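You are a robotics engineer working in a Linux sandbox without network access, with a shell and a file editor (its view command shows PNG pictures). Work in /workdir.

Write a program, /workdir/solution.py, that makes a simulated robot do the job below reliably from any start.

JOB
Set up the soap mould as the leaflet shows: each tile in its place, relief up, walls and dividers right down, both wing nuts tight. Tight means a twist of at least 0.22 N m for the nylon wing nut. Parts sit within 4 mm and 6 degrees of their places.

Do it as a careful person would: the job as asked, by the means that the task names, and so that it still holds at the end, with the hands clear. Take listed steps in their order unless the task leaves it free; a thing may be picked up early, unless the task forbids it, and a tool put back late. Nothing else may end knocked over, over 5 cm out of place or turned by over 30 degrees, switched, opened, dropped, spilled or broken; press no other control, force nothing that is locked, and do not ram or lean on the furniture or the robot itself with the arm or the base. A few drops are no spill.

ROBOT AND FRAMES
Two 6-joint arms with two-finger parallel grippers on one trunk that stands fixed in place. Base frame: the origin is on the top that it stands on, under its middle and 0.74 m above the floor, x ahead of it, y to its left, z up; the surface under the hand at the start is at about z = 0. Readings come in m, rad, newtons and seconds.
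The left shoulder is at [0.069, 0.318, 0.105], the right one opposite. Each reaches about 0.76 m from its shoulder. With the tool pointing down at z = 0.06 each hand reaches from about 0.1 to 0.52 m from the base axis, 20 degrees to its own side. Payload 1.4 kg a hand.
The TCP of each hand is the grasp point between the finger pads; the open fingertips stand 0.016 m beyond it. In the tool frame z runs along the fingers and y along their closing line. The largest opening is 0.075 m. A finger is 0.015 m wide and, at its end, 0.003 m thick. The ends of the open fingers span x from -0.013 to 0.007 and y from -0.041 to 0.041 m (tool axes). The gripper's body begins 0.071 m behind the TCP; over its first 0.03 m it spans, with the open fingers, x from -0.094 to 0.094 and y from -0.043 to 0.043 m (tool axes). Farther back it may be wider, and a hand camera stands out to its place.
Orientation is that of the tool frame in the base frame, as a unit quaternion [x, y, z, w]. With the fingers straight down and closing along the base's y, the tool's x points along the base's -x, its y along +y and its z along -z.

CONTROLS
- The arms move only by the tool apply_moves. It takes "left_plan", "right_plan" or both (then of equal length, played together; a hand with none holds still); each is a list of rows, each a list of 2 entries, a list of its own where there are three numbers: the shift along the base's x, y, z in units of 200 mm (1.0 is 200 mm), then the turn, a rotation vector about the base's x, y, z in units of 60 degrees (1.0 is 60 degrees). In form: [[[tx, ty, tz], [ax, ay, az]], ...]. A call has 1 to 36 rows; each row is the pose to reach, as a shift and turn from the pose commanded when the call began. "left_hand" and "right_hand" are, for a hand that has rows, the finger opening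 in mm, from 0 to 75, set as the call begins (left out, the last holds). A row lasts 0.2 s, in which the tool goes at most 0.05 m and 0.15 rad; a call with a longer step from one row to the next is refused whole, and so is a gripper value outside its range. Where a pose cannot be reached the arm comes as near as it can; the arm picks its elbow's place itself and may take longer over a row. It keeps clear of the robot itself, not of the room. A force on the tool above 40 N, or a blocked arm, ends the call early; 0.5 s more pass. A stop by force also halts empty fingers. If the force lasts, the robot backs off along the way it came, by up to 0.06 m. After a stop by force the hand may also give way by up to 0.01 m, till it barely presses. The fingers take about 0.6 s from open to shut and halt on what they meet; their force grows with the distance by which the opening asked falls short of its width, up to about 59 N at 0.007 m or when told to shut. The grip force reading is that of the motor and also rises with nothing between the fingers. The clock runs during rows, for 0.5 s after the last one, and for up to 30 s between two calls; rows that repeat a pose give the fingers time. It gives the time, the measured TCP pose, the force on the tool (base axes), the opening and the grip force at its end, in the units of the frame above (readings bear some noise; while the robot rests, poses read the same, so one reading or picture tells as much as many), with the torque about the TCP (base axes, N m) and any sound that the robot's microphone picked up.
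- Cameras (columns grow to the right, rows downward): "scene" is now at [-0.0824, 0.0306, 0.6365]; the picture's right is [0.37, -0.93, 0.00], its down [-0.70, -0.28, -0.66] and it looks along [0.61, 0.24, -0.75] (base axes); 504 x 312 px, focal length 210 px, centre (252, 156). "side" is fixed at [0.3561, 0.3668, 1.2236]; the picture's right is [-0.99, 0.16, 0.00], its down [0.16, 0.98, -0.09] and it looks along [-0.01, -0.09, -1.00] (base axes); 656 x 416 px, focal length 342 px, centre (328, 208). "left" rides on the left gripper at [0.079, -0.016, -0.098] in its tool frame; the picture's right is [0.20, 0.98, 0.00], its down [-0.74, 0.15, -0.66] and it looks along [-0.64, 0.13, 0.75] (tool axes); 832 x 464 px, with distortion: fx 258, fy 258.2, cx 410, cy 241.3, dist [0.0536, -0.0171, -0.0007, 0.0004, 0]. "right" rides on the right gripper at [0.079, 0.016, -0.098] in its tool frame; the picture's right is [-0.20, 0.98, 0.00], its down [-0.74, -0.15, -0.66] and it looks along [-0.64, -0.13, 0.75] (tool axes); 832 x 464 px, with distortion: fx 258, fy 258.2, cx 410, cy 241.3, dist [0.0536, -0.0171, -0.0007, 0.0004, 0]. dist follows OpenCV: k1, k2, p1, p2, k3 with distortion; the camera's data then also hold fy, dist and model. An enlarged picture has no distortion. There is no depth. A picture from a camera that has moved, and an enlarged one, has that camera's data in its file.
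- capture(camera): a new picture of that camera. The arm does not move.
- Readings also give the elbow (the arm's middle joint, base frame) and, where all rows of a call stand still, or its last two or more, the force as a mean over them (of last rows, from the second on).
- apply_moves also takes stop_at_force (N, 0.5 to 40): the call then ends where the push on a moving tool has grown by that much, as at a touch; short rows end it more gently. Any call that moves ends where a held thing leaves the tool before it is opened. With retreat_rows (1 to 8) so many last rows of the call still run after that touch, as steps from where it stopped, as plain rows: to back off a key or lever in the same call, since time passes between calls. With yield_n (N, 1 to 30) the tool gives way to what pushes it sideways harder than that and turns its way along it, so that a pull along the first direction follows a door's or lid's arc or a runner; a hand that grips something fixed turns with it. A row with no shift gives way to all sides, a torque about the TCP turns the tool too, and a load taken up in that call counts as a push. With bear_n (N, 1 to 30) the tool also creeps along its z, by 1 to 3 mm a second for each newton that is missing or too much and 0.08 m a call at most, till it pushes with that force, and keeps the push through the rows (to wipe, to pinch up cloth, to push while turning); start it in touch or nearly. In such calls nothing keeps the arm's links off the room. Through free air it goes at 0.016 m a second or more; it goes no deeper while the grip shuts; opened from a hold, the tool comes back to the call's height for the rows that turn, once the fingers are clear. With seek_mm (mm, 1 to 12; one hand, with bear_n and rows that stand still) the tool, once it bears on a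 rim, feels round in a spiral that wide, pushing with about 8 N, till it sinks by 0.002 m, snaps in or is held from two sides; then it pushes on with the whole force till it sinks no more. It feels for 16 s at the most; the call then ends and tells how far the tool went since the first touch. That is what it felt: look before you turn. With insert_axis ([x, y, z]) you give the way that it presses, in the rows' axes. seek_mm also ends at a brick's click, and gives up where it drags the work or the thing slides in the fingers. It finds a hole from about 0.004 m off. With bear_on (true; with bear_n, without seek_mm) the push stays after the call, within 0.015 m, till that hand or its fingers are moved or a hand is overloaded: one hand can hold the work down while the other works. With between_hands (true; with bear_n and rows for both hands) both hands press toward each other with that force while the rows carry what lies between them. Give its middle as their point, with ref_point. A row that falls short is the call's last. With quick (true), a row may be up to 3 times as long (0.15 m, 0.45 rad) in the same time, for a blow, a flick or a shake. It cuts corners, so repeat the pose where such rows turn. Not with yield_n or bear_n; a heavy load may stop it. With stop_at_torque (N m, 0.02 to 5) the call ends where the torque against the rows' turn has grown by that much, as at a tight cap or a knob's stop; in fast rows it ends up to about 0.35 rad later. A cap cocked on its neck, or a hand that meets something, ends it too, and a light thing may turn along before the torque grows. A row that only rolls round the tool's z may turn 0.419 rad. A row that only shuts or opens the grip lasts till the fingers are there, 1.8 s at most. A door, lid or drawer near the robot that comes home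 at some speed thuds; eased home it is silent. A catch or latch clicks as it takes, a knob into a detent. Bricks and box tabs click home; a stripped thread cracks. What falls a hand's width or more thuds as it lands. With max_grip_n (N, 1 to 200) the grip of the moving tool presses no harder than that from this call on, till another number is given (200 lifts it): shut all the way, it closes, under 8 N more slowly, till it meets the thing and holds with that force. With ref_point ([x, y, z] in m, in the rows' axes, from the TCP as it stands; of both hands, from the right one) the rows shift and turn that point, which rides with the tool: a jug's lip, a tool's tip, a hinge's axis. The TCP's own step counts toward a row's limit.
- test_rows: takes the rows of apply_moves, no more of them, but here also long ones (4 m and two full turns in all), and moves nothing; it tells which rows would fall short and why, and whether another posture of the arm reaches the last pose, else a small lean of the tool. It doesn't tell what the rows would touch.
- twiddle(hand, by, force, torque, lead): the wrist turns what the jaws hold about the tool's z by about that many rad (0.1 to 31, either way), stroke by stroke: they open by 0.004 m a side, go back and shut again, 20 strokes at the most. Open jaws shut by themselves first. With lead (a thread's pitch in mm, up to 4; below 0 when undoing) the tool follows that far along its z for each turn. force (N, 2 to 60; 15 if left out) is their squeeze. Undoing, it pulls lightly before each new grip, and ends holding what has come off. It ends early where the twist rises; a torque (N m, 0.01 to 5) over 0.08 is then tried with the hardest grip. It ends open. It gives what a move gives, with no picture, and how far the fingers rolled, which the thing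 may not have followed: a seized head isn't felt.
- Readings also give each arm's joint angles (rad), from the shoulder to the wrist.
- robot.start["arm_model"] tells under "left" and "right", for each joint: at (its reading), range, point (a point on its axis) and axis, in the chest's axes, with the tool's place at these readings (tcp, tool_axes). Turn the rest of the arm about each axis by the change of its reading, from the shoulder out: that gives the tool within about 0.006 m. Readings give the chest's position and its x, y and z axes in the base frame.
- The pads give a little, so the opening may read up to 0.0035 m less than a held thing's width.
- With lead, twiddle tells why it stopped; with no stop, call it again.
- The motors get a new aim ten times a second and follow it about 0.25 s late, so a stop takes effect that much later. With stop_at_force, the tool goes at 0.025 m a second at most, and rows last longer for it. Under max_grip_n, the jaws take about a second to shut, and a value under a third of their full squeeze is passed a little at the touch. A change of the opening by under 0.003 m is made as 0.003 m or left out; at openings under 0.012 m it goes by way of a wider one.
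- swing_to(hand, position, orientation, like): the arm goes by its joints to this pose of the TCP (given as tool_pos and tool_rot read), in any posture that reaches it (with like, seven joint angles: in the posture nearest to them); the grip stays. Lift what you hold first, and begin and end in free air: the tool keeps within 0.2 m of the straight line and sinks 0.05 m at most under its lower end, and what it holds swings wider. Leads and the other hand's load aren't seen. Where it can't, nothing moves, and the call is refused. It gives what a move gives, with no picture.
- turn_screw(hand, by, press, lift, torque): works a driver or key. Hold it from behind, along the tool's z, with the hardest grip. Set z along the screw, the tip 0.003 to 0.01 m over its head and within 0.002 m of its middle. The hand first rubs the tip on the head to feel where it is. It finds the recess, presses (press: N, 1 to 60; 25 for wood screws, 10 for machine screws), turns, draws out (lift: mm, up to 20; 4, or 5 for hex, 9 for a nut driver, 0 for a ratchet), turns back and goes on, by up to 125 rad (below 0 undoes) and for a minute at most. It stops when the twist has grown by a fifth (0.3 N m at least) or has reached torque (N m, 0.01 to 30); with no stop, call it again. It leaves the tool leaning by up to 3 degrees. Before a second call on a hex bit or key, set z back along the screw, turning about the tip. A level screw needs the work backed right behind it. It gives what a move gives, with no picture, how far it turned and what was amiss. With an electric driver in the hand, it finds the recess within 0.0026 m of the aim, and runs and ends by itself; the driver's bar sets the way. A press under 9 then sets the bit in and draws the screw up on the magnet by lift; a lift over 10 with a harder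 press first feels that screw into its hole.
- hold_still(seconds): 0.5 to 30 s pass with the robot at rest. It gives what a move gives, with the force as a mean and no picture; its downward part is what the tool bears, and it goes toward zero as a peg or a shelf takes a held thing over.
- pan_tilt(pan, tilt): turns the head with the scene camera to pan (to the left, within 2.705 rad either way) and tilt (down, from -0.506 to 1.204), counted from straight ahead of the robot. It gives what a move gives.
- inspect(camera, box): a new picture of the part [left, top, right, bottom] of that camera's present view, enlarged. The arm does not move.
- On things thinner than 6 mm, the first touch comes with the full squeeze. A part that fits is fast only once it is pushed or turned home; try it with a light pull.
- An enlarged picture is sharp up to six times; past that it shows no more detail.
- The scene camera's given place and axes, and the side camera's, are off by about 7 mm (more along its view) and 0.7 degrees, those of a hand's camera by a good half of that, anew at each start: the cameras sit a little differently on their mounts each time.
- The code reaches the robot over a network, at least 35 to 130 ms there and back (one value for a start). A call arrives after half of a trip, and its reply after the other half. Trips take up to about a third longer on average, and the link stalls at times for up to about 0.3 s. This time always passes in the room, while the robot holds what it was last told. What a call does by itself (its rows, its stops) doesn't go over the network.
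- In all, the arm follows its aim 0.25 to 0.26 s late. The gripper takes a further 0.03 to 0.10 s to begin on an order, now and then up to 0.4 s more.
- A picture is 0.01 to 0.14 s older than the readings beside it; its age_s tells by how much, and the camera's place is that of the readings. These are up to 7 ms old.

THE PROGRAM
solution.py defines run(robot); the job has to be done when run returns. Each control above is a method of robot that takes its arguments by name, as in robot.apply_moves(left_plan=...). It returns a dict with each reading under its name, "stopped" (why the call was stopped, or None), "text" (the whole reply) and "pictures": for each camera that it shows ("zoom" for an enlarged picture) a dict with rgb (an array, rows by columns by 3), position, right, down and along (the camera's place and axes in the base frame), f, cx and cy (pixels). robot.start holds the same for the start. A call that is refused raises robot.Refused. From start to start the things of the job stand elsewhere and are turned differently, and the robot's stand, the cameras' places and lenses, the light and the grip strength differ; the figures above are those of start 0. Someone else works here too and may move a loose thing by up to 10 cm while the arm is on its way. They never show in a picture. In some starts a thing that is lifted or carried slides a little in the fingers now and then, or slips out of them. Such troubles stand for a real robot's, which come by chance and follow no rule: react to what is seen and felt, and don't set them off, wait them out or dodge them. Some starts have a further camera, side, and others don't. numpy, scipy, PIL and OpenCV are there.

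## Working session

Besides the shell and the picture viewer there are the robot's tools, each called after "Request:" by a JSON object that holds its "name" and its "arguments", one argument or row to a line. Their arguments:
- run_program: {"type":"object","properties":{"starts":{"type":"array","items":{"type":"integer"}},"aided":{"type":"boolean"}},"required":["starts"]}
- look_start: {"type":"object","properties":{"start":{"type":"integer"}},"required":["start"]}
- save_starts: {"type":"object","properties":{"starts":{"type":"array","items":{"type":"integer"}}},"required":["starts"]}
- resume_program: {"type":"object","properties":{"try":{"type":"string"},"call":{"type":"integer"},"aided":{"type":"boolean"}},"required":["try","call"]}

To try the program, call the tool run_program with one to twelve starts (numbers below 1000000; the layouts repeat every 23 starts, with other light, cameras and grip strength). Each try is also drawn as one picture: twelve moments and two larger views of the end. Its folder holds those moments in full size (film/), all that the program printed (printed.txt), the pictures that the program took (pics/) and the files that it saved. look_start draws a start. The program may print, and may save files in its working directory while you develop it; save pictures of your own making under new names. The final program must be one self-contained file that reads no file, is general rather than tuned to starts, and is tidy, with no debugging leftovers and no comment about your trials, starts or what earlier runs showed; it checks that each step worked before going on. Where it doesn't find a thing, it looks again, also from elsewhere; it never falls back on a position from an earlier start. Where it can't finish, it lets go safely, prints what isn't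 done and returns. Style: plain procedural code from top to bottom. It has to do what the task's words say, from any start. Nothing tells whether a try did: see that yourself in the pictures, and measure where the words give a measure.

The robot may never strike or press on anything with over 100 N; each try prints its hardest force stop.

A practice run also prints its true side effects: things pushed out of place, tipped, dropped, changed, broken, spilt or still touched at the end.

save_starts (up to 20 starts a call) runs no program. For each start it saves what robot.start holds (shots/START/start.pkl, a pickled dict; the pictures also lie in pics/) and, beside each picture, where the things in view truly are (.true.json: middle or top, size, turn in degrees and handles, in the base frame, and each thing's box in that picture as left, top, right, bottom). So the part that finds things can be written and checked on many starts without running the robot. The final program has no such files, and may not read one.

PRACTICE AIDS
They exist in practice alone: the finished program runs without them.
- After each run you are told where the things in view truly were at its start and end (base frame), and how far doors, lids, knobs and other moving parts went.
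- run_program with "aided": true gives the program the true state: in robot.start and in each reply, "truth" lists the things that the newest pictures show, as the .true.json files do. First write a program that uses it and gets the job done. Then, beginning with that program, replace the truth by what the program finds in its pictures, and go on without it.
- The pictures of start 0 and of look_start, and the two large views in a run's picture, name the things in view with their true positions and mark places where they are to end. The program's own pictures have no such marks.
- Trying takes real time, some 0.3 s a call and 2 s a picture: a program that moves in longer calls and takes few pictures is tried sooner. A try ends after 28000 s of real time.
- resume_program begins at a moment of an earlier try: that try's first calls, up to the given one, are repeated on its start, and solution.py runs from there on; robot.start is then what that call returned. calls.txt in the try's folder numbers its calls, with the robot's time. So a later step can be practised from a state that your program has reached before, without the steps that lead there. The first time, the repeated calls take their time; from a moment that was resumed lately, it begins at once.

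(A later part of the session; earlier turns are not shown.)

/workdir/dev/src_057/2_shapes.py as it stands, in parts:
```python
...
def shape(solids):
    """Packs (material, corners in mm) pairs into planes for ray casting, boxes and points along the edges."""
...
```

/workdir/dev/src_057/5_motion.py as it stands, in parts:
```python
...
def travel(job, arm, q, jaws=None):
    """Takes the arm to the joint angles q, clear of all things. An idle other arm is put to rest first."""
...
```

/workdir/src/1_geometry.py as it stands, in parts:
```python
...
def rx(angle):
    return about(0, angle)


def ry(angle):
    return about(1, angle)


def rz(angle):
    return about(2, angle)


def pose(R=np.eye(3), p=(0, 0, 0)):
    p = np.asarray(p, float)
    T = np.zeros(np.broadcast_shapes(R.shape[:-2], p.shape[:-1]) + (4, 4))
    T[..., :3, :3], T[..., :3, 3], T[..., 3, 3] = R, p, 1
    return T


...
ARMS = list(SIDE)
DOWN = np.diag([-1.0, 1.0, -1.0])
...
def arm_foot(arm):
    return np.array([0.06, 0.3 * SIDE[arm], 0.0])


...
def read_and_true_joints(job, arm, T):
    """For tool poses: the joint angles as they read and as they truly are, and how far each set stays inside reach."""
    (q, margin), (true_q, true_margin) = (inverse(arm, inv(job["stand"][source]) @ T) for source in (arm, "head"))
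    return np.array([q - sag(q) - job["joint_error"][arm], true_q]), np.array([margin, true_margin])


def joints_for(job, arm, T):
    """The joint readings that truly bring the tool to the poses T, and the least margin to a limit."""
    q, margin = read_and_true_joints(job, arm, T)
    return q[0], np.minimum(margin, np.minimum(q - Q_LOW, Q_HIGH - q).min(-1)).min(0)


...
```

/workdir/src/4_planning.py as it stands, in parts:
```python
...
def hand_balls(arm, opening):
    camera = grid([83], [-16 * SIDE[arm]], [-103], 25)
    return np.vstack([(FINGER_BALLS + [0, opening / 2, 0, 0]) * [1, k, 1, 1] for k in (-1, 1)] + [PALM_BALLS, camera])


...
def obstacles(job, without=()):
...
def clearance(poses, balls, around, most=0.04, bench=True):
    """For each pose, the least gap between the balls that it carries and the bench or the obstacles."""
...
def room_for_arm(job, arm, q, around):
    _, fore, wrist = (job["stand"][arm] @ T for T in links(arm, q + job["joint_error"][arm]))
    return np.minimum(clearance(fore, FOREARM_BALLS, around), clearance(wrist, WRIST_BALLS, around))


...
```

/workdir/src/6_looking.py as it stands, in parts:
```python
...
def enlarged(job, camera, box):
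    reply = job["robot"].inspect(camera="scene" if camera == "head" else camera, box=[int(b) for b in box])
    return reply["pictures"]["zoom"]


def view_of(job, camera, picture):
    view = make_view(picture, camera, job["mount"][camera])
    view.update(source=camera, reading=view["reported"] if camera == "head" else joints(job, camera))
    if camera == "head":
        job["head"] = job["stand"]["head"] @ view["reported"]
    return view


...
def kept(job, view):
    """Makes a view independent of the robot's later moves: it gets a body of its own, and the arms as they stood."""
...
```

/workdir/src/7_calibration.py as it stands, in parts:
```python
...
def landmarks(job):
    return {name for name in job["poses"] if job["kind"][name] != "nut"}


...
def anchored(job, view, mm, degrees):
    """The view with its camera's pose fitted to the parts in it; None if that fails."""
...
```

```bash
cd /workdir && sed -n 1,48p src/6_looking.py; cat > dev/x_quit.py <<'E'
CAL = {}
_solve = solve_calibration
def solve_calibration(job, source, views, fingertips=None):
    CAL[source] = ([{k: v[k] for k in ('source', 'reading', 'pose', 'covariance', 'mount')} for v in views if v['source'] == source], fingertips)
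    return _solve(job, source, views, fingertips)
def next_move(job):
    extra = []
    rng = np.random.default_rng(1)
    for arm in ARMS:
        n = 3000
        centre = rng.choice([job['poses'][name][:3, 3] for name in sorted(landmarks(job))], n) + [0, 0, 0.02]
        bearing = np.arctan2(*(centre - arm_foot(arm)).T[1::-1])
        R = rz(bearing) @ ry(-rng.uniform(-0.2, 0.9, n)) @ rx(rng.uniform(-0.45, 0.45, n)) @ rz(rng.uniform(-1.2, 1.2, n)) @ DOWN
        tools = pose(R, centre - R[:, :, 2] * rng.uniform(0.1, 0.21, (n, 1)))
        q, margin = joints_for(job, arm, tools)
        q2 = read_and_true_joints(job, arm, tools)[0][..., 2].min(0)
        room = np.minimum(clearance(tools, hand_balls(arm, 0.075), obstacles(job)), room_for_arm(job, arm, q, obstacles(job)))
        ok = (margin > 0.025) & (room > 0.03)
        for want in (0.56, 0.62, 0.7, 0.8, 1.0, 1.3, 0.58):
            k = np.argmin(np.where(ok, np.abs(q2 - want), 9)); ok[k] = False
            travel(job, arm, q[k])
            whole = view_of(job, arm, enlarged(job, arm, (0, 0) + job['lens'][arm]['rgb'].shape[1::-1]))
            v = anchored(job, kept(job, whole), 6, 0.7)
            if v: extra.append({k: v[k] for k in ('source', 'reading', 'pose', 'covariance', 'mount')})
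    pickle.dump((CAL, extra), open('cal.pkl', 'wb'))
    raise SystemExit
E
dev/build.sh "" dev/x_quit.py
```

```text
# ---------------------------------------------------------------- looking

def turn_head(job, pan, tilt):
    pan, tilt = float(pan), float(min(tilt, 1.2))
    if np.abs(np.subtract(job["now"]["head pan, tilt"], (pan, tilt))).max() > 0.02:
        note(job, job["robot"].pan_tilt(pan=pan, tilt=tilt))


def head_camera(job):
    """Roughly where the head's camera is, reckoned from where it was at the start."""
    (pan, tilt), pivot = job["now"]["head pan, tilt"], np.array([-0.16, 0, 0])
    position = pivot + rz(pan - job["first pan"]) @ (job["lens"]["head"]["position"] - pivot)
    return pose(rz(pan - np.pi / 2) @ rx(-np.pi / 2 - tilt), position)


def enlarged(job, camera, box):
    reply = job["robot"].inspect(camera="scene" if camera == "head" else camera, box=[int(b) for b in box])
    return reply["pictures"]["zoom"]


def view_of(job, camera, picture):
    view = make_view(picture, camera, job["mount"][camera])
    view.update(source=camera, reading=view["reported"] if camera == "head" else joints(job, camera))
    if camera == "head":
        job["head"] = job["stand"]["head"] @ view["reported"]
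    return view


def pixels(job, camera, points):
    """Where points show in a camera's whole picture, as shares of its width and height."""
    lens = job["lens"][camera]
    seen = apply(inv(head_camera(job) if camera == "head" else tool(job, camera) @ job["mount"][camera]), points)
    uv = [lens["cx"], lens["cy"]] + lens["f"] * seen[:, :2] / np.maximum(seen[:, 2:], 0.01)
    return uv / lens["rgb"].shape[1::-1]


def face(job, points):
    if (np.abs(pixels(job, "head", points) - 0.5) > 0.45).any():
        x, y, z = points.mean(0)
        turn_head(job, np.arctan2(y, x + 0.16), np.arctan2(0.63 - z, np.hypot(x + 0.16, y) - 0.08))


def look(job, camera, points):
    """A picture from the head or a hand, enlarged so that the points fill it."""
    uv, size = np.clip(pixels(job, camera, points), 0, 1), job["lens"][camera]["rgb"].shape[1::-1]
    half = np.clip(np.ptp(uv, axis=0).max() * 1.08 + 0.03, 1 / 6, 1) / 2
    centre = np.clip((uv.min(0) + uv.max(0)) / 2, half, 1 - half)
2914 solution.py
```

Request:
{"name": "run_program", "arguments": {
  "starts": [130,131,110,126]
}}

```text
start 130: the program ran to its end; ended at 227 s after 104 calls; force stops 0; side effects: none; picture: runs/063_start130/film.png
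truly, at the start (base frame, m): mould base middle [0.255, 0.103, 0.047], turned 164.0 degrees; flower tile middle [0.426, -0.07, 0.007], turned -135.0 degrees; sun tile middle [0.591, -0.213, 0.007], turned 2.0 degrees; leaf tile middle [0.236, -0.245, 0.007], turned 67.0 degrees; leaf tile middle [0.552, -0.128, 0.007], turned -35.0 degrees; sun tile middle [0.316, -0.192, 0.007], turned 99.0 degrees; flower tile middle [0.563, -0.306, 0.007], turned 150.0 degrees; long divider middle [0.371, 0.386, 0.03], turned -1.0 degrees; side wall middle [0.295, 0.276, 0.025], turned 2.0 degrees; end block middle [0.292, -0.073, 0.025], turned -118.0 degrees; short divider middle [0.302, 0.435, 0.03], turned -1.0 degrees; clamp cleat middle [0.275, 0.547, 0.012], turned 114.0 degrees; side wall middle [0.314, 0.332, 0.025], turned 0.0 degrees; end block middle [0.413, -0.383, 0.025], turned 127.0 degrees; short divider middle [0.442, 0.432, 0.03], turned -1.0 degrees; clamp cleat middle [0.471, 0.521, 0.012], turned -60.0 degrees
truly, at the end (base frame, m): mould base middle [0.255, 0.103, 0.047], turned 164.0 degrees; flower tile middle [0.426, -0.07, 0.007], turned -135.0 degrees; sun tile middle [0.591, -0.213, 0.007], turned 2.0 degrees; leaf tile middle [0.236, -0.245, 0.007], turned 67.0 degrees; leaf tile middle [0.552, -0.128, 0.007], turned -35.0 degrees; sun tile middle [0.316, -0.192, 0.007], turned 99.0 degrees; flower tile middle [0.563, -0.306, 0.007], turned 150.0 degrees; long divider middle [0.371, 0.386, 0.03], turned -1.0 degrees; side wall middle [0.295, 0.276, 0.025], turned 2.0 degrees; end block middle [0.292, -0.073, 0.025], turned -118.0 degrees; short divider middle [0.302, 0.435, 0.03], turned -1.0 degrees; clamp cleat middle [0.275, 0.547, 0.012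], turned 114.0 degrees; side wall middle [0.314, 0.332, 0.025], turned 0.0 degrees; end block middle [0.413, -0.383, 0.025], turned 127.0 degrees; short divider middle [0.442, 0.432, 0.03], turned -1.0 degrees; clamp cleat middle [0.471, 0.521, 0.012], turned -60.0 degrees
b)
    ~~~~~~~~~^^^^^
  File "solution.py", line 2914, in next_move
    raise SystemExit
SystemExit

start 131: the program ran to its end; ended at 246 s after 104 calls; force stops 0; side effects: none; picture: runs/063_start131/film.png
truly, at the start (base frame, m): mould base middle [0.279, 0.04, 0.047], turned 87.0 degrees; flower tile middle [0.425, -0.135, 0.007], turned -17.0 degrees; sun tile middle [0.475, -0.258, 0.007], turned 3.0 degrees; leaf tile middle [0.426, -0.346, 0.007], turned 8.0 degrees; leaf tile middle [0.521, -0.194, 0.007], turned -2.0 degrees; sun tile middle [0.379, -0.257, 0.007], turned 133.0 degrees; flower tile middle [0.616, -0.25, 0.007], turned 55.0 degrees; long divider middle [0.324, 0.316, 0.03], turned -2.0 degrees; side wall middle [0.362, 0.229, 0.025], turned -2.0 degrees; end block middle [0.21, -0.342, 0.025], turned -42.0 degrees; short divider middle [0.255, 0.366, 0.03], turned -2.0 degrees; clamp cleat middle [0.156, 0.447, 0.012], turned 93.0 degrees; side wall middle [0.364, 0.274, 0.025], turned 2.0 degrees; end block middle [0.408, -0.436, 0.025], turned -58.0 degrees; short divider middle [0.395, 0.362, 0.03], turned -2.0 degrees; clamp cleat middle [0.404, 0.575, 0.012], turned 73.0 degrees
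truly, at the end (base frame, m): mould base middle [0.279, 0.04, 0.047], turned 87.0 degrees; flower tile middle [0.425, -0.135, 0.007], turned -17.0 degrees; sun tile middle [0.475, -0.258, 0.007], turned 3.0 degrees; leaf tile middle [0.426, -0.346, 0.007], turned 8.0 degrees; leaf tile middle [0.521, -0.194, 0.007], turned -2.0 degrees; sun tile middle [0.379, -0.257, 0.007], turned 133.0 degrees; flower tile middle [0.616, -0.25, 0.007], turned 55.0 degrees; long divider middle [0.324, 0.316, 0.03], turned -2.0 degrees; side wall middle [0.362, 0.229, 0.025], turned -2.0 degrees; end block middle [0.21, -0.342, 0.025], turned -42.0 degrees; short divider middle [0.255, 0.366, 0.03], turned -2.0 degrees; clamp cleat middle [0.156, 0.447, 0.012], turned 93.0 degrees; side wall middle [0.364, 0.274, 0.025], turned 2.0 degrees; end block middle [0.408, -0.436, 0.025], turned -58.0 degrees; short divider middle [0.395, 0.362, 0.03], turned -2.0 degrees; clamp cleat middle [0.404, 0.575, 0.012], turned 73.0 degrees
b)
    ~~~~~~~~~^^^^^
  File "solution.py", line 2914, in next_move
    raise SystemExit
SystemExit

start 110: the program ran to its end; ended at 236 s after 104 calls; force stops 0; side effects: none; picture: runs/063_start110/film.png
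truly, at the start (base frame, m): mould base middle [0.26, 0.025, 0.047], turned 79.0 degrees; flower tile middle [0.423, -0.227, 0.007], turned -22.0 degrees; sun tile middle [0.519, -0.271, 0.007], turned -18.0 degrees; leaf tile middle [0.365, -0.344, 0.007], turned 55.0 degrees; leaf tile middle [0.501, -0.125, 0.007], turned -82.0 degrees; sun tile middle [0.231, -0.204, 0.007], turned -136.0 degrees; flower tile middle [0.517, -0.385, 0.007], turned 165.0 degrees; long divider middle [0.393, 0.31, 0.03], turned 1.0 degrees; side wall middle [0.325, 0.223, 0.025], turned 0.0 degrees; end block middle [0.187, -0.293, 0.025], turned 88.0 degrees; short divider middle [0.322, 0.357, 0.03], turned 1.0 degrees; clamp cleat middle [0.159, 0.422, 0.012], turned -23.0 degrees; side wall middle [0.396, 0.267, 0.025], turned 3.0 degrees; end block middle [0.47, -0.493, 0.025], turned -63.0 degrees; short divider middle [0.462, 0.359, 0.03], turned 1.0 degrees; clamp cleat middle [0.412, 0.497, 0.012], turned 121.0 degrees
truly, at the end (base frame, m): mould base middle [0.26, 0.025, 0.047], turned 79.0 degrees; flower tile middle [0.423, -0.227, 0.007], turned -22.0 degrees; sun tile middle [0.519, -0.271, 0.007], turned -18.0 degrees; leaf tile middle [0.365, -0.344, 0.007], turned 55.0 degrees; leaf tile middle [0.501, -0.125, 0.007], turned -82.0 degrees; sun tile middle [0.231, -0.204, 0.007], turned -136.0 degrees; flower tile middle [0.517, -0.385, 0.007], turned 165.0 degrees; long divider middle [0.393, 0.31, 0.03], turned 1.0 degrees; side wall middle [0.325, 0.223, 0.025], turned 0.0 degrees; end block middle [0.187, -0.293, 0.025], turned 88.0 degrees; short divider middle [0.322, 0.357, 0.03], turned 1.0 degrees; clamp cleat middle [0.159, 0.422, 0.012], turned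 -23.0 degrees; side wall middle [0.396, 0.267, 0.025], turned 3.0 degrees; end block middle [0.47, -0.493, 0.025], turned -63.0 degrees; short divider middle [0.462, 0.359, 0.03], turned 1.0 degrees; clamp cleat middle [0.412, 0.497, 0.012], turned 121.0 degrees
b)
    ~~~~~~~~~^^^^^
  File "solution.py", line 2914, in next_move
    raise SystemExit
SystemExit

start 126: the program ran to its end; ended at 227 s after 103 calls; force stops 0; side effects: none; picture: runs/063_start126/film.png
truly, at the start (base frame, m): mould base middle [0.337, 0.031, 0.047], turned 68.0 degrees; flower tile middle [0.301, -0.223, 0.007], turned -26.0 degrees; sun tile middle [0.69, -0.255, 0.007], turned 13.0 degrees; leaf tile middle [0.42, -0.379, 0.007], turned 134.0 degrees; leaf tile middle [0.515, -0.202, 0.007], turned 175.0 degrees; sun tile middle [0.418, -0.252, 0.007], turned 8.0 degrees; flower tile middle [0.525, -0.423, 0.007], turned -174.0 degrees; long divider middle [0.429, 0.342, 0.03], turned 20.0 degrees; side wall middle [0.347, 0.226, 0.025], turned -1.0 degrees; end block middle [0.238, -0.374, 0.025], turned 86.0 degrees; short divider middle [0.347, 0.364, 0.03], turned 20.0 degrees; clamp cleat middle [0.187, 0.414, 0.012], turned 180.0 degrees; side wall middle [0.38, 0.27, 0.025], turned 0.0 degrees; end block middle [0.416, -0.532, 0.025], turned 92.0 degrees; short divider middle [0.479, 0.411, 0.03], turned 20.0 degrees; clamp cleat middle [0.463, 0.501, 0.012], turned -82.0 degrees
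truly, at the end (base frame, m): mould base middle [0.337, 0.031, 0.047], turned 68.0 degrees; flower tile middle [0.301, -0.223, 0.007], turned -26.0 degrees; sun tile middle [0.69, -0.255, 0.007], turned 13.0 degrees; leaf tile middle [0.42, -0.379, 0.007], turned 134.0 degrees; leaf tile middle [0.515, -0.202, 0.007], turned 175.0 degrees; sun tile middle [0.418, -0.252, 0.007], turned 8.0 degrees; flower tile middle [0.525, -0.423, 0.007], turned -174.0 degrees; long divider middle [0.429, 0.342, 0.03], turned 20.0 degrees; side wall middle [0.347, 0.226, 0.025], turned -1.0 degrees; end block middle [0.238, -0.374, 0.025], turned 86.0 degrees; short divider middle [0.347, 0.364, 0.03], turned 20.0 degrees; clamp cleat middle [0.187, 0.414, 0.012], turned 180.0 degrees; side wall middle [0.38, 0.27, 0.025], turned 0.0 degrees; end block middle [0.416, -0.532, 0.025], turned 92.0 degrees; short divider middle [0.479, 0.411, 0.03], turned 20.0 degrees; clamp cleat middle [0.463, 0.501, 0.012], turned -82.0 degrees
b)
    ~~~~~~~~~^^^^^
  File "solution.py", line 2914, in next_move
    raise SystemExit
SystemExit
```

```bash
cd /workdir && ls src dev runs | head -150 && wc -l src/* && cat dev/build.sh
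```

```text
dev:
a.png
b.png
basic.py
build.sh
bundle.py
cal1.py
cal2.py
cal2_25.pkl
cal2_35.pkl
cal3.py
dbg.py
e1.py
e2.py
e3.py
ed.py
err.txt
exp1.py
exp2.py
exp3.py
exp4.py
exp5.py
exp6.py
exp7.py
exp8.py
exp9.py
f.py
g.py
g1.py
g2.py
geo1.py
geo2.pkl
geo2.py
geo3.py
geo4.py
geo5.pkl
geo5.py
geo6.py
h1.py
kin.py
kin0.py
lay.py
layouts.json
lf.py
lib.py
lm.py
m.py
mont.py
n1.py
n2.py
n3.py
n4.py
nut1.py
nut2.py
nut3.py
nut4.py
nut5.py
nutx.py
o1.txt
o2.txt
off1.py
off2.py
off3.py
p1.py
p2.py
p3.py
p4.py
p5.py
p6.py
q1.py
q2.py
q3.py
q4.py
r1.py
r2.py
r3.py
r4.py
r5.py
r6.py
r7.py
r8.py
r9.py
rack.py
s1.py
s2.py
s_all.sh
scene_m0.png
scene_m1.png
snap.py
src_018
src_034
src_044
src_045b
src_050
src_052
src_054
src_056
src_057
st.py
st2.py
stat.py
state_0698.pkl
t.py
tr.sh
trace.py
vision.py
w.py
wrap.py
x.py
x_cleat.py
x_flip.py
x_now.py
x_quit.py

runs:
003_start0
004_start1
005_start1
006_start1
007_start1
008_start1
009_start1
010_start23
010_start25
010_start28
010_start35
010_start42
010_start44
011_start25
012_start25
012_start28
012_start35
013_start25
014_start25
015_start25
016_start25
017_start25
018_start25
019_start25
020_start25
021_start25
022_start25
023_start25
024_start25
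025_start25
026_start25
027_start25
028_start25
029_start25
030_start25
   163 src/1_geometry.py
   187 src/2_shapes.py
   252 src/3_vision.py
   524 src/4_planning.py
   187 src/5_motion.py
   400 src/6_looking.py
   134 src/7_calibration.py
   151 src/7z_fallen.py
   310 src/8_handling.py
   190 src/9_nuts.py
   211 src/9z_job.py
  2709 total
#!/bin/bash
# build.sh [final | "STATE.pkl STATE.pkl ..." [extra.py]]
cd /workdir
if [ "$1" = final ]; then cat src/[0-9]*.py > solution.py
else (cat src/[0-9]*.py; echo "RESUME = '$1'.split()"; cat dev/trace.py $2) > solution.py; fi
python -c "import ast;ast.parse(open('/workdir/solution.py').read())" && wc -l solution.py
```

```bash
cd /workdir && cat src/1_geometry.py src/2_shapes.py
```

```text
"""Sets up the soap mould: tiles, side walls, end blocks, dividers, cleats and wing nuts, in the leaflet's order.

Parts are found by fitting their edges to the camera pictures. Part sizes are written in mm, all else is in m and rad.
"""
import cv2
import numpy as np
from scipy.optimize import least_squares
from scipy.spatial import ConvexHull
from scipy.spatial.transform import Rotation


# ---------------------------------------------------------------- poses

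def rot(vector):
    return Rotation.from_rotvec(np.array(vector, float)).as_matrix()


def rotvec(R):
    return Rotation.from_matrix(np.array(R)).as_rotvec()


def about(axis, angle):
    angle, i, j = np.asarray(angle, float), (axis + 1) % 3, (axis + 2) % 3
    R = np.zeros(angle.shape + (3, 3))
    R[..., axis, axis] = 1
    R[..., i, i] = R[..., j, j] = np.cos(angle)
    R[..., j, i], R[..., i, j] = np.sin(angle), -np.sin(angle)
    return R


def rx(angle):
    return about(0, angle)


def ry(angle):
    return about(1, angle)


def rz(angle):
    return about(2, angle)


def pose(R=np.eye(3), p=(0, 0, 0)):
    p = np.asarray(p, float)
    T = np.zeros(np.broadcast_shapes(R.shape[:-2], p.shape[:-1]) + (4, 4))
    T[..., :3, :3], T[..., :3, 3], T[..., 3, 3] = R, p, 1
    return T


def shift(x, y, z):
    return pose(p=(x, y, z))


def inv(T):
    return np.linalg.inv(T)


def apply(T, points):
    return np.asarray(points, float) @ T[:3, :3].T + T[:3, 3]


def nudged(T, d):
    return pose(rot(d[3:]) @ T[:3, :3], T[:3, 3] + d[:3])


def offset(A, B):
    """The shift and turn that take pose B to pose A."""
    return np.r_[A[:3, 3] - B[:3, 3], rotvec(A[:3, :3] @ B[:3, :3].T)]


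def turned(T, R, centre):
    return pose(R, centre - R @ centre) @ T


def heading(T):
    return np.arctan2(T[1, 0], T[0, 0])


def norm(v):
    return np.linalg.norm(v, axis=-1)


def best_of(tries):
    """The first (merit, thing) pair of the highest merit."""
    return max(tries, key=lambda pair: pair[0])


# ---------------------------------------------------------------- the arms

SIDE = {"left": 1.0, "right": -1.0}
ARMS = list(SIDE)
DOWN = np.diag([-1.0, 1.0, -1.0])
Q_LOW = np.array([-2.583, -1.536, 0.035, -1.536, 0.035, -2.059])
Q_HIGH = np.array([3.019, 2.059, 3.054, 1.536, 3.107, 2.059])
Q_REST = np.array([-0.2, -0.6, 1.4, 0.9, np.pi / 2, 0.0])
SHOULDER, UPPER, FORE, FORE_BEND, WRIST = 0.1048, 0.264, np.hypot(0.245, 0.06), np.arctan2(0.06, 0.245), 0.074
TCP_FROM_WRIST = np.array([0.044, 0.0, 0.1662])


def other_arm(arm):
    return ARMS[1 - ARMS.index(arm)]


def arm_foot(arm):
    return np.array([0.06, 0.3 * SIDE[arm], 0.0])


def forward(arm, q):
    """Tool poses for joint angles (the last axis of q)."""
    q, s = np.moveaxis(np.asarray(q, float), -1, 0), -SIDE[arm]
    a1, a2, a3 = q[1], q[1] + q[2] - FORE_BEND, q[1] + q[2] + q[3]
    r = 0.02 + UPPER * np.sin(a1) + FORE * np.sin(a2) + WRIST * np.sin(a3)
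    z = SHOULDER + UPPER * np.cos(a1) + FORE * np.cos(a2) + WRIST * np.cos(a3)
    R = rz(s * q[0]) @ ry(a3 - np.pi) @ rx(-s * (q[4] - np.pi / 2)) @ rz(-s * q[5]) @ DOWN
    return pose(R, arm_foot(arm) + np.stack([r * np.cos(q[0]), s * r * np.sin(q[0]), z], -1) + R @ TCP_FROM_WRIST)


def links(arm, q):
    """The frames of the upper arm, the forearm and the wrist, each at the link's inner end with z along it."""
    upper = pose(rz(-SIDE[arm] * q[..., 0]), arm_foot(arm)) @ pose(ry(q[..., 1]), (0.02, 0, SHOULDER))
    fore = upper @ pose(ry(q[..., 2] - FORE_BEND), (0, 0, UPPER))
    return upper, fore, fore @ pose(ry(q[..., 3] + FORE_BEND), (0, 0, FORE))


def inverse(arm, T):
    """Elbow-up joint angles for tool poses, and how far (rad) each stays inside the arm's reach."""
    s = -SIDE[arm]
    wrist = T[..., :3, 3] - T[..., :3, :3] @ TCP_FROM_WRIST - arm_foot(arm)
    yaw = np.arctan2(wrist[..., 1], wrist[..., 0])
    M = rz(-yaw) @ T[..., :3, :3] @ DOWN
    a3 = np.pi + np.arctan2(M[..., 0, 2], M[..., 2, 2])
    r = np.hypot(wrist[..., 0], wrist[..., 1]) - 0.02 - WRIST * np.sin(a3)
    z = wrist[..., 2] - SHOULDER - WRIST * np.cos(a3)
    cosine = (r * r + z * z - UPPER ** 2 - FORE ** 2) / (2 * UPPER * FORE)
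    bend = np.arccos(np.clip(cosine, -1, 0.99))
    a1 = np.arctan2(r, z) - np.arctan2(FORE * np.sin(bend), UPPER + FORE * np.cos(bend))
    swing, roll = np.arcsin(np.clip(M[..., 1, 2], -1, 1)), np.arctan2(M[..., 1, 0], M[..., 1, 1])
    q = np.stack([s * yaw, a1, bend + FORE_BEND, a3 - a1 - bend - FORE_BEND, np.pi / 2 + s * swing, -s * roll], -1)
    return q, np.minimum((0.97 - cosine) * 1.5, (r - 0.06) * 5)


def sag(q):
    """How far the joints give under the arm's own weight."""
    none = 0 * q[..., 0]
    return 0.008 * np.stack([none, np.sin(q[..., 1]), none, np.sin(q[..., 1:4].sum(-1)), np.cos(q[..., 4]), none], -1)


def read_and_true_joints(job, arm, T):
    """For tool poses: the joint angles as they read and as they truly are, and how far each set stays inside reach."""
    (q, margin), (true_q, true_margin) = (inverse(arm, inv(job["stand"][source]) @ T) for source in (arm, "head"))
    return np.array([q - sag(q) - job["joint_error"][arm], true_q]), np.array([margin, true_margin])


def joints_for(job, arm, T):
    """The joint readings that truly bring the tool to the poses T, and the least margin to a limit."""
    q, margin = read_and_true_joints(job, arm, T)
    return q[0], np.minimum(margin, np.minimum(q - Q_LOW, Q_HIGH - q).min(-1)).min(0)


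def tool_for(job, arm, q):
    q = q + job["joint_error"][arm]
    return job["stand"][arm] @ forward(arm, q + sag(q))


# ---------------------------------------------------------------- shapes, made of convex solids

COLOURS = {"table": (150, 126, 95), "red": (150, 86, 66), "pine": (200, 163, 106), "white": (225, 228, 228),
           "pink": (228, 125, 175), "yellow": (235, 188, 45), "green": (62, 155, 80), "steel": (165, 168, 172),
           "hole": (42, 30, 22), "black": (68, 67, 69), "room": (150, 150, 150), "unknown": (128, 128, 128)}
MATERIALS = list(COLOURS)
ALBEDO = np.array(list(COLOURS.values()), float)


def cuboid(x0, x1, y0, y1, z0, z1):
    return [(x, y, z) for x in (x0, x1) for y in (y0, y1) for z in (z0, z1)]


def bevelled(x0, x1, y0, y1, z0, z1):
    (x0, x1), (y0, y1) = sorted((x0, x1)), sorted((y0, y1))
    return cuboid(x0, x1, y0, y1, z0, z1 - 3) + cuboid(x0 + 1.5, x1 - 1.5, y0 + 1.5, y1 - 1.5, z1, z1)[::2]


def ring(x, z, radius, n=12):
    return [(x + radius * np.cos(a), radius * np.sin(a), z) for a in np.arange(n) * 2 * np.pi / n]


def bore(top, radius):
    return "hole", ring(0, top - 1, radius) + ring(0, top + 0.05, radius)


def shape(solids):
    """Packs (material, corners in mm) pairs into planes for ray casting, boxes and points along the edges."""
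    planes, points, tangents = [], [], []
    for _, corners in solids:
        corners = np.array(corners, float) / 1000
        faces = ConvexHull(corners).equations
        faces = faces[np.unique(np.round(faces, 5) + 0.0, axis=0, return_index=True)[1]]
        on = (np.abs(corners @ faces[:, :3].T + faces[:, 3]) < 2e-6).astype(int)
        for i, j in zip(*np.nonzero(np.triu(on @ on.T >= 2, 1))):
            n = max(int(norm(corners[j] - corners[i]) / 0.001), 1)
            points.append(corners[i] + (np.arange(n)[:, None] + 0.5) / n * (corners[j] - corners[i]))
            tangents.append(np.tile((corners[j] - corners[i]) / n, (n, 1)))
        planes.append(faces)
    boxes = np.array([[np.min(corners, 0), np.max(corners, 0)] for _, corners in solids]) / 1000
    return {"planes": planes, "material": [MATERIALS.index(m) for m, _ in solids], "points": np.vstack(points),
            "tangents": np.vstack(tangents), "boxes": boxes, "box": np.array([boxes[:, 0].min(0), boxes[:, 1].max(0)])}


FLOOR, CLEAT_TOP, STUD_TOP, STUD_X, GROOVE_X = 18, 82, 94, 122.8, 36.5


def base_solids():
    solids = [("red", cuboid(-152, 152, -78, 78, 6, FLOOR)), ("unknown", cuboid(-152, 152, -78, 78, 0, 6))]
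    for k in (-1, 1):
        x = k * STUD_X
        solids += [("red", bevelled(-152, 152, k * 78, k * 66.3, FLOOR, FLOOR + 9)),
                   ("red", bevelled(k * 152, k * 140.6, -66.3, 66.3, FLOOR, FLOOR + 9)),
                   ("steel", ring(x, 79, 3) + ring(x, STUD_TOP - 1, 3) + ring(x, STUD_TOP, 2)),
                   ("unknown", ring(x, FLOOR, 3, 6) + ring(x, 79, 3, 6))]
        solids += [("pine", bevelled(x - 22, x + 22, k * 16.5, k * 36.5, FLOOR, FLOOR + 6)) for x in (-73, 0, 73)]
    return solids


def between_grooves(half_length, half_groove):
    a, b = GROOVE_X - half_groove, GROOVE_X + half_groove
    return [(-half_length, -b), (-a, a), (b, half_length)]


def finger_solids(k):
    def section(z, back, thickness):
        return [(x, k * y, z) for x in (back, 7.5) for y in (0.3, thickness + 0.3)]
    return [section(16, -5, 2.8) + section(-12.7, -27.6, 7.8), section(-12.7, -27.6, 7.8) + section(-60, -48, 27.6)]


def padded(corners, k):
    return [(x + np.sign(x) * 1.2, y + k * (1 if abs(y) > 1 else -1), z + 1.2) for x, y, z in corners]


WING = [(6.5, 1.6), (13.2, 4.2), (19, 12.2), (19, 19.2), (14.3, 21), (6, 11.1)]
SHAPES = {
    "base": shape(base_solids()),
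    "rack": shape([("pine", cuboid(x - 8, x + 8, a, b, 0, top)) for x in (-105, -35, 35, 105)
                   for a, b, top in ((-36, -26.6, 20.5), (-21.4, 21.4, 20.5), (26.6, 36, 20.5), (-36, 36, 5))]
                  + [("pine", cuboid(-105, 105, -10, 10, 0, 5))]),
    "leaf": shape([("green", cuboid(-33.5, 33.5, -23.5, 23.5, 0, 12.3))]),
    "sun": shape([("yellow", cuboid(-33.5, 33.5, -23.5, 23.5, 0, 12.3))]),
    "flower": shape([("pink", cuboid(-33.5, 33.5, -23.5, 23.5, 0, 12.3))]),
    "wall": shape([("pine", cuboid(-140, 140, -2, 7, 0, 50))]
                  + [("pine", cuboid(a, b, -7, -2, 0, 50)) for a, b in between_grooves(140, 2.9)]
                  + [("hole", cuboid(x - 2.9, x + 2.9, -6.7, -2, 0.5, 49.5)) for x in (-GROOVE_X, GROOVE_X)]),
    "block": shape([("pine", cuboid(-10, 15, -51, 51, 0, 50)), bore(50, 3.75)]
                   + [("hole", cuboid(-14.7, -10, -2.9, 2.9, 0.5, 49.5))]
                   + [("pine", cuboid(-15, -10, k * 2.9, k * 51, 0, 50)) for k in (-1, 1)]),
    "long divider": shape([("white", cuboid(-111.5, 111.5, -2, 2, 0, 25))]
                          + [("white", cuboid(a, b, -2, 2, 25, 50)) for a, b in between_grooves(111.5, 2.7)]),
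    "short divider": shape([("white", cuboid(-55.5, 55.5, -2, 2, 25, 50))]
                           + [("white", cuboid(k * 2.7, k * 55.5, -2, 2, 0, 25)) for k in (-1, 1)]),
    "cleat": shape([("red", cuboid(-15, 15, -78, 78, 10, 24)), bore(24, 3.85)]
                   + [("red", cuboid(-15, 15, k * 68, k * 78, 0, 10)) for k in (-1, 1)]),
    "nut": shape([("black", ring(0, 0, 7.5, 16) + ring(0, 10.8, 7.5, 16)), bore(10.8, 3.5)]
                 + [("black", [(k * x, y, z) for x, z in WING for y in (-1.8, 1.8)]) for k in (-1, 1)]),
}
TILES, DIVIDERS = ("leaf", "sun", "flower"), ("long divider", "short divider")
FINGERS = {k: shape(list(zip(("black", "unknown"), finger_solids(k)))) for k in (-1, 1)}
FINGER_MASKS = {k: shape([("unknown", padded(corners, k)) for corners in finger_solids(k)]) for k in (-1, 1)}
HAND_MASK = shape([("unknown", cuboid(-82, 12, -68, 68, -110, -56)), ("unknown", cuboid(-88, 0, -45, 45, -270, -110)),
                   ("unknown", cuboid(60, 105, -38, 38, -125, -78)), ("unknown", cuboid(0, 65, -22, 22, -150, -105))])
LINK_MASK = shape([("unknown", cuboid(-58, 58, -48, 48, -45, 300))])
FOOT_MASK = shape([("unknown", cuboid(-58, 58, -48, 48, 0, 150)), ("unknown", cuboid(-48, 48, -112, 112, 0, 6))])
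WRIST_MASK = shape([("unknown", cuboid(-92, 35, -36, 36, 35, 108))])


def place_on_base(x, y, z, yaw):
    return pose(rz(yaw), np.array([x, y, z]) / 1000)


# The leaflet's steps. Each lists (kind, pose on the base); the tile pattern looks the same from either long side.
# A nut is listed where it rests on its stud before the thread takes.
STEPS = [
    [(kind, place_on_base(k * x, k * 26.5, FLOOR, 0)) for k in (-1, 1) for x, kind in zip((-73, 0, 73), TILES)],
    [("wall", place_on_base(0, 59, FLOOR, 0)), ("wall", place_on_base(0, -59, FLOOR, np.pi))],
    [("block", place_on_base(STUD_X, 0, FLOOR, 0)), ("block", place_on_base(-STUD_X, 0, FLOOR, np.pi))],
    [("long divider", place_on_base(0, 0, FLOOR, 0))],
    [("short divider", place_on_base(k * GROOVE_X, 0, FLOOR, np.pi / 2)) for k in (-1, 1)],
    [("cleat", place_on_base(k * STUD_X, 0, CLEAT_TOP - 24, 0)) for k in (-1, 1)],
    [("nut", place_on_base(k * STUD_X, 0, CLEAT_TOP + 6, 0)) for k in (-1, 1)],
]

# The heights over its seat at which a part meets an edge of the mould and may catch.
CATCHES = {**dict.fromkeys(TILES, (0.006,)), "wall": (0.013, 0.008), "block": (0.076, 0.05, 0.013),
           "long divider": (0.05, 0.013), "short divider": (0.05, 0.025, 0.013),
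           "cleat": (0.026, 0.01), "nut": (0.006,)}
ENTRY = {kind: heights[0] for kind, heights in CATCHES.items()}


def middle(kind):
    return SHAPES[kind]["box"].mean(0)


def alike(kind):
    """The turns that leave a part looking the same."""
    half_turn = ry(np.pi) if kind == "wall" else rx(np.pi) if kind == "block" else rz(np.pi)
    return [np.eye(4), turned(np.eye(4), half_turn, middle(kind))]


def flipped(kind):
    """The half turn that leaves a part's outline as it is but brings its grooves, slots or relief to the other side."""
    return turned(np.eye(4), rz(np.pi) if kind in ("wall", "block") else rx(np.pi), middle(kind))


def resting(kind, R, x=0.0, y=0.0):
    """The pose of a part that is turned by R and lies on the bench with its middle over x, y."""
    centre = R @ middle(kind)
    return pose(R, [x - centre[0], y - centre[1], -(SHAPES[kind]["points"] @ R[2]).min()])


def rest_turns(kind):
    """The ways in which a part can lie on the bench, the usual one first."""
    if kind == "nut":
        return [rx(np.pi / 2) @ rz(roll) for roll in (0.26, -0.26, 0)] + [np.eye(3)]
    over = {"wall": [rx(np.pi / 2), rx(-np.pi / 2)], "block": [ry(np.pi / 2), ry(-np.pi / 2)],
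            "cleat": [ry(np.pi / 2), ry(np.pi)], **dict.fromkeys(DIVIDERS, [rx(np.pi / 2)]), "base": [], "rack": []}
    return [np.eye(3)] + over.get(kind, [rx(np.pi)])


def levelled(kind, T):
    """The nearest pose in which the part rests on the bench, and how far (m, at its ends) T is from that."""
    ups = np.array([(R @ turn[:3, :3])[2] for R in rest_turns(kind) for turn in alike(kind)])
    up = T[:3, :3] @ ups[np.argmax(ups @ T[2, :3])]
    righting = rot(np.cross(up, [0, 0, 1]) / np.sinc(np.arccos(min(up[2], 1)) / np.pi))
    flat = resting(kind, righting @ T[:3, :3], *apply(T, middle(kind))[:2])
    return flat, apart(kind, T, flat)


def lies_flat(kind, T):
    return kind == "nut" and abs(T[2, 2]) < 0.5 and T[2, 3] < 0.0125


def corners_of(box):
    return np.array(cuboid(*box.T.ravel()))


def apart(kind, A, B):
    """The farthest that a corner of a part lies from where it would be in another pose."""
    corners = corners_of(SHAPES[kind]["box"])
    return norm(apply(A, corners) - apply(B, corners)).max()


def nearest_alike(kind, goal, T):
    return min((goal @ turn for turn in alike(kind)), key=lambda A: apart(kind, A, T))
```

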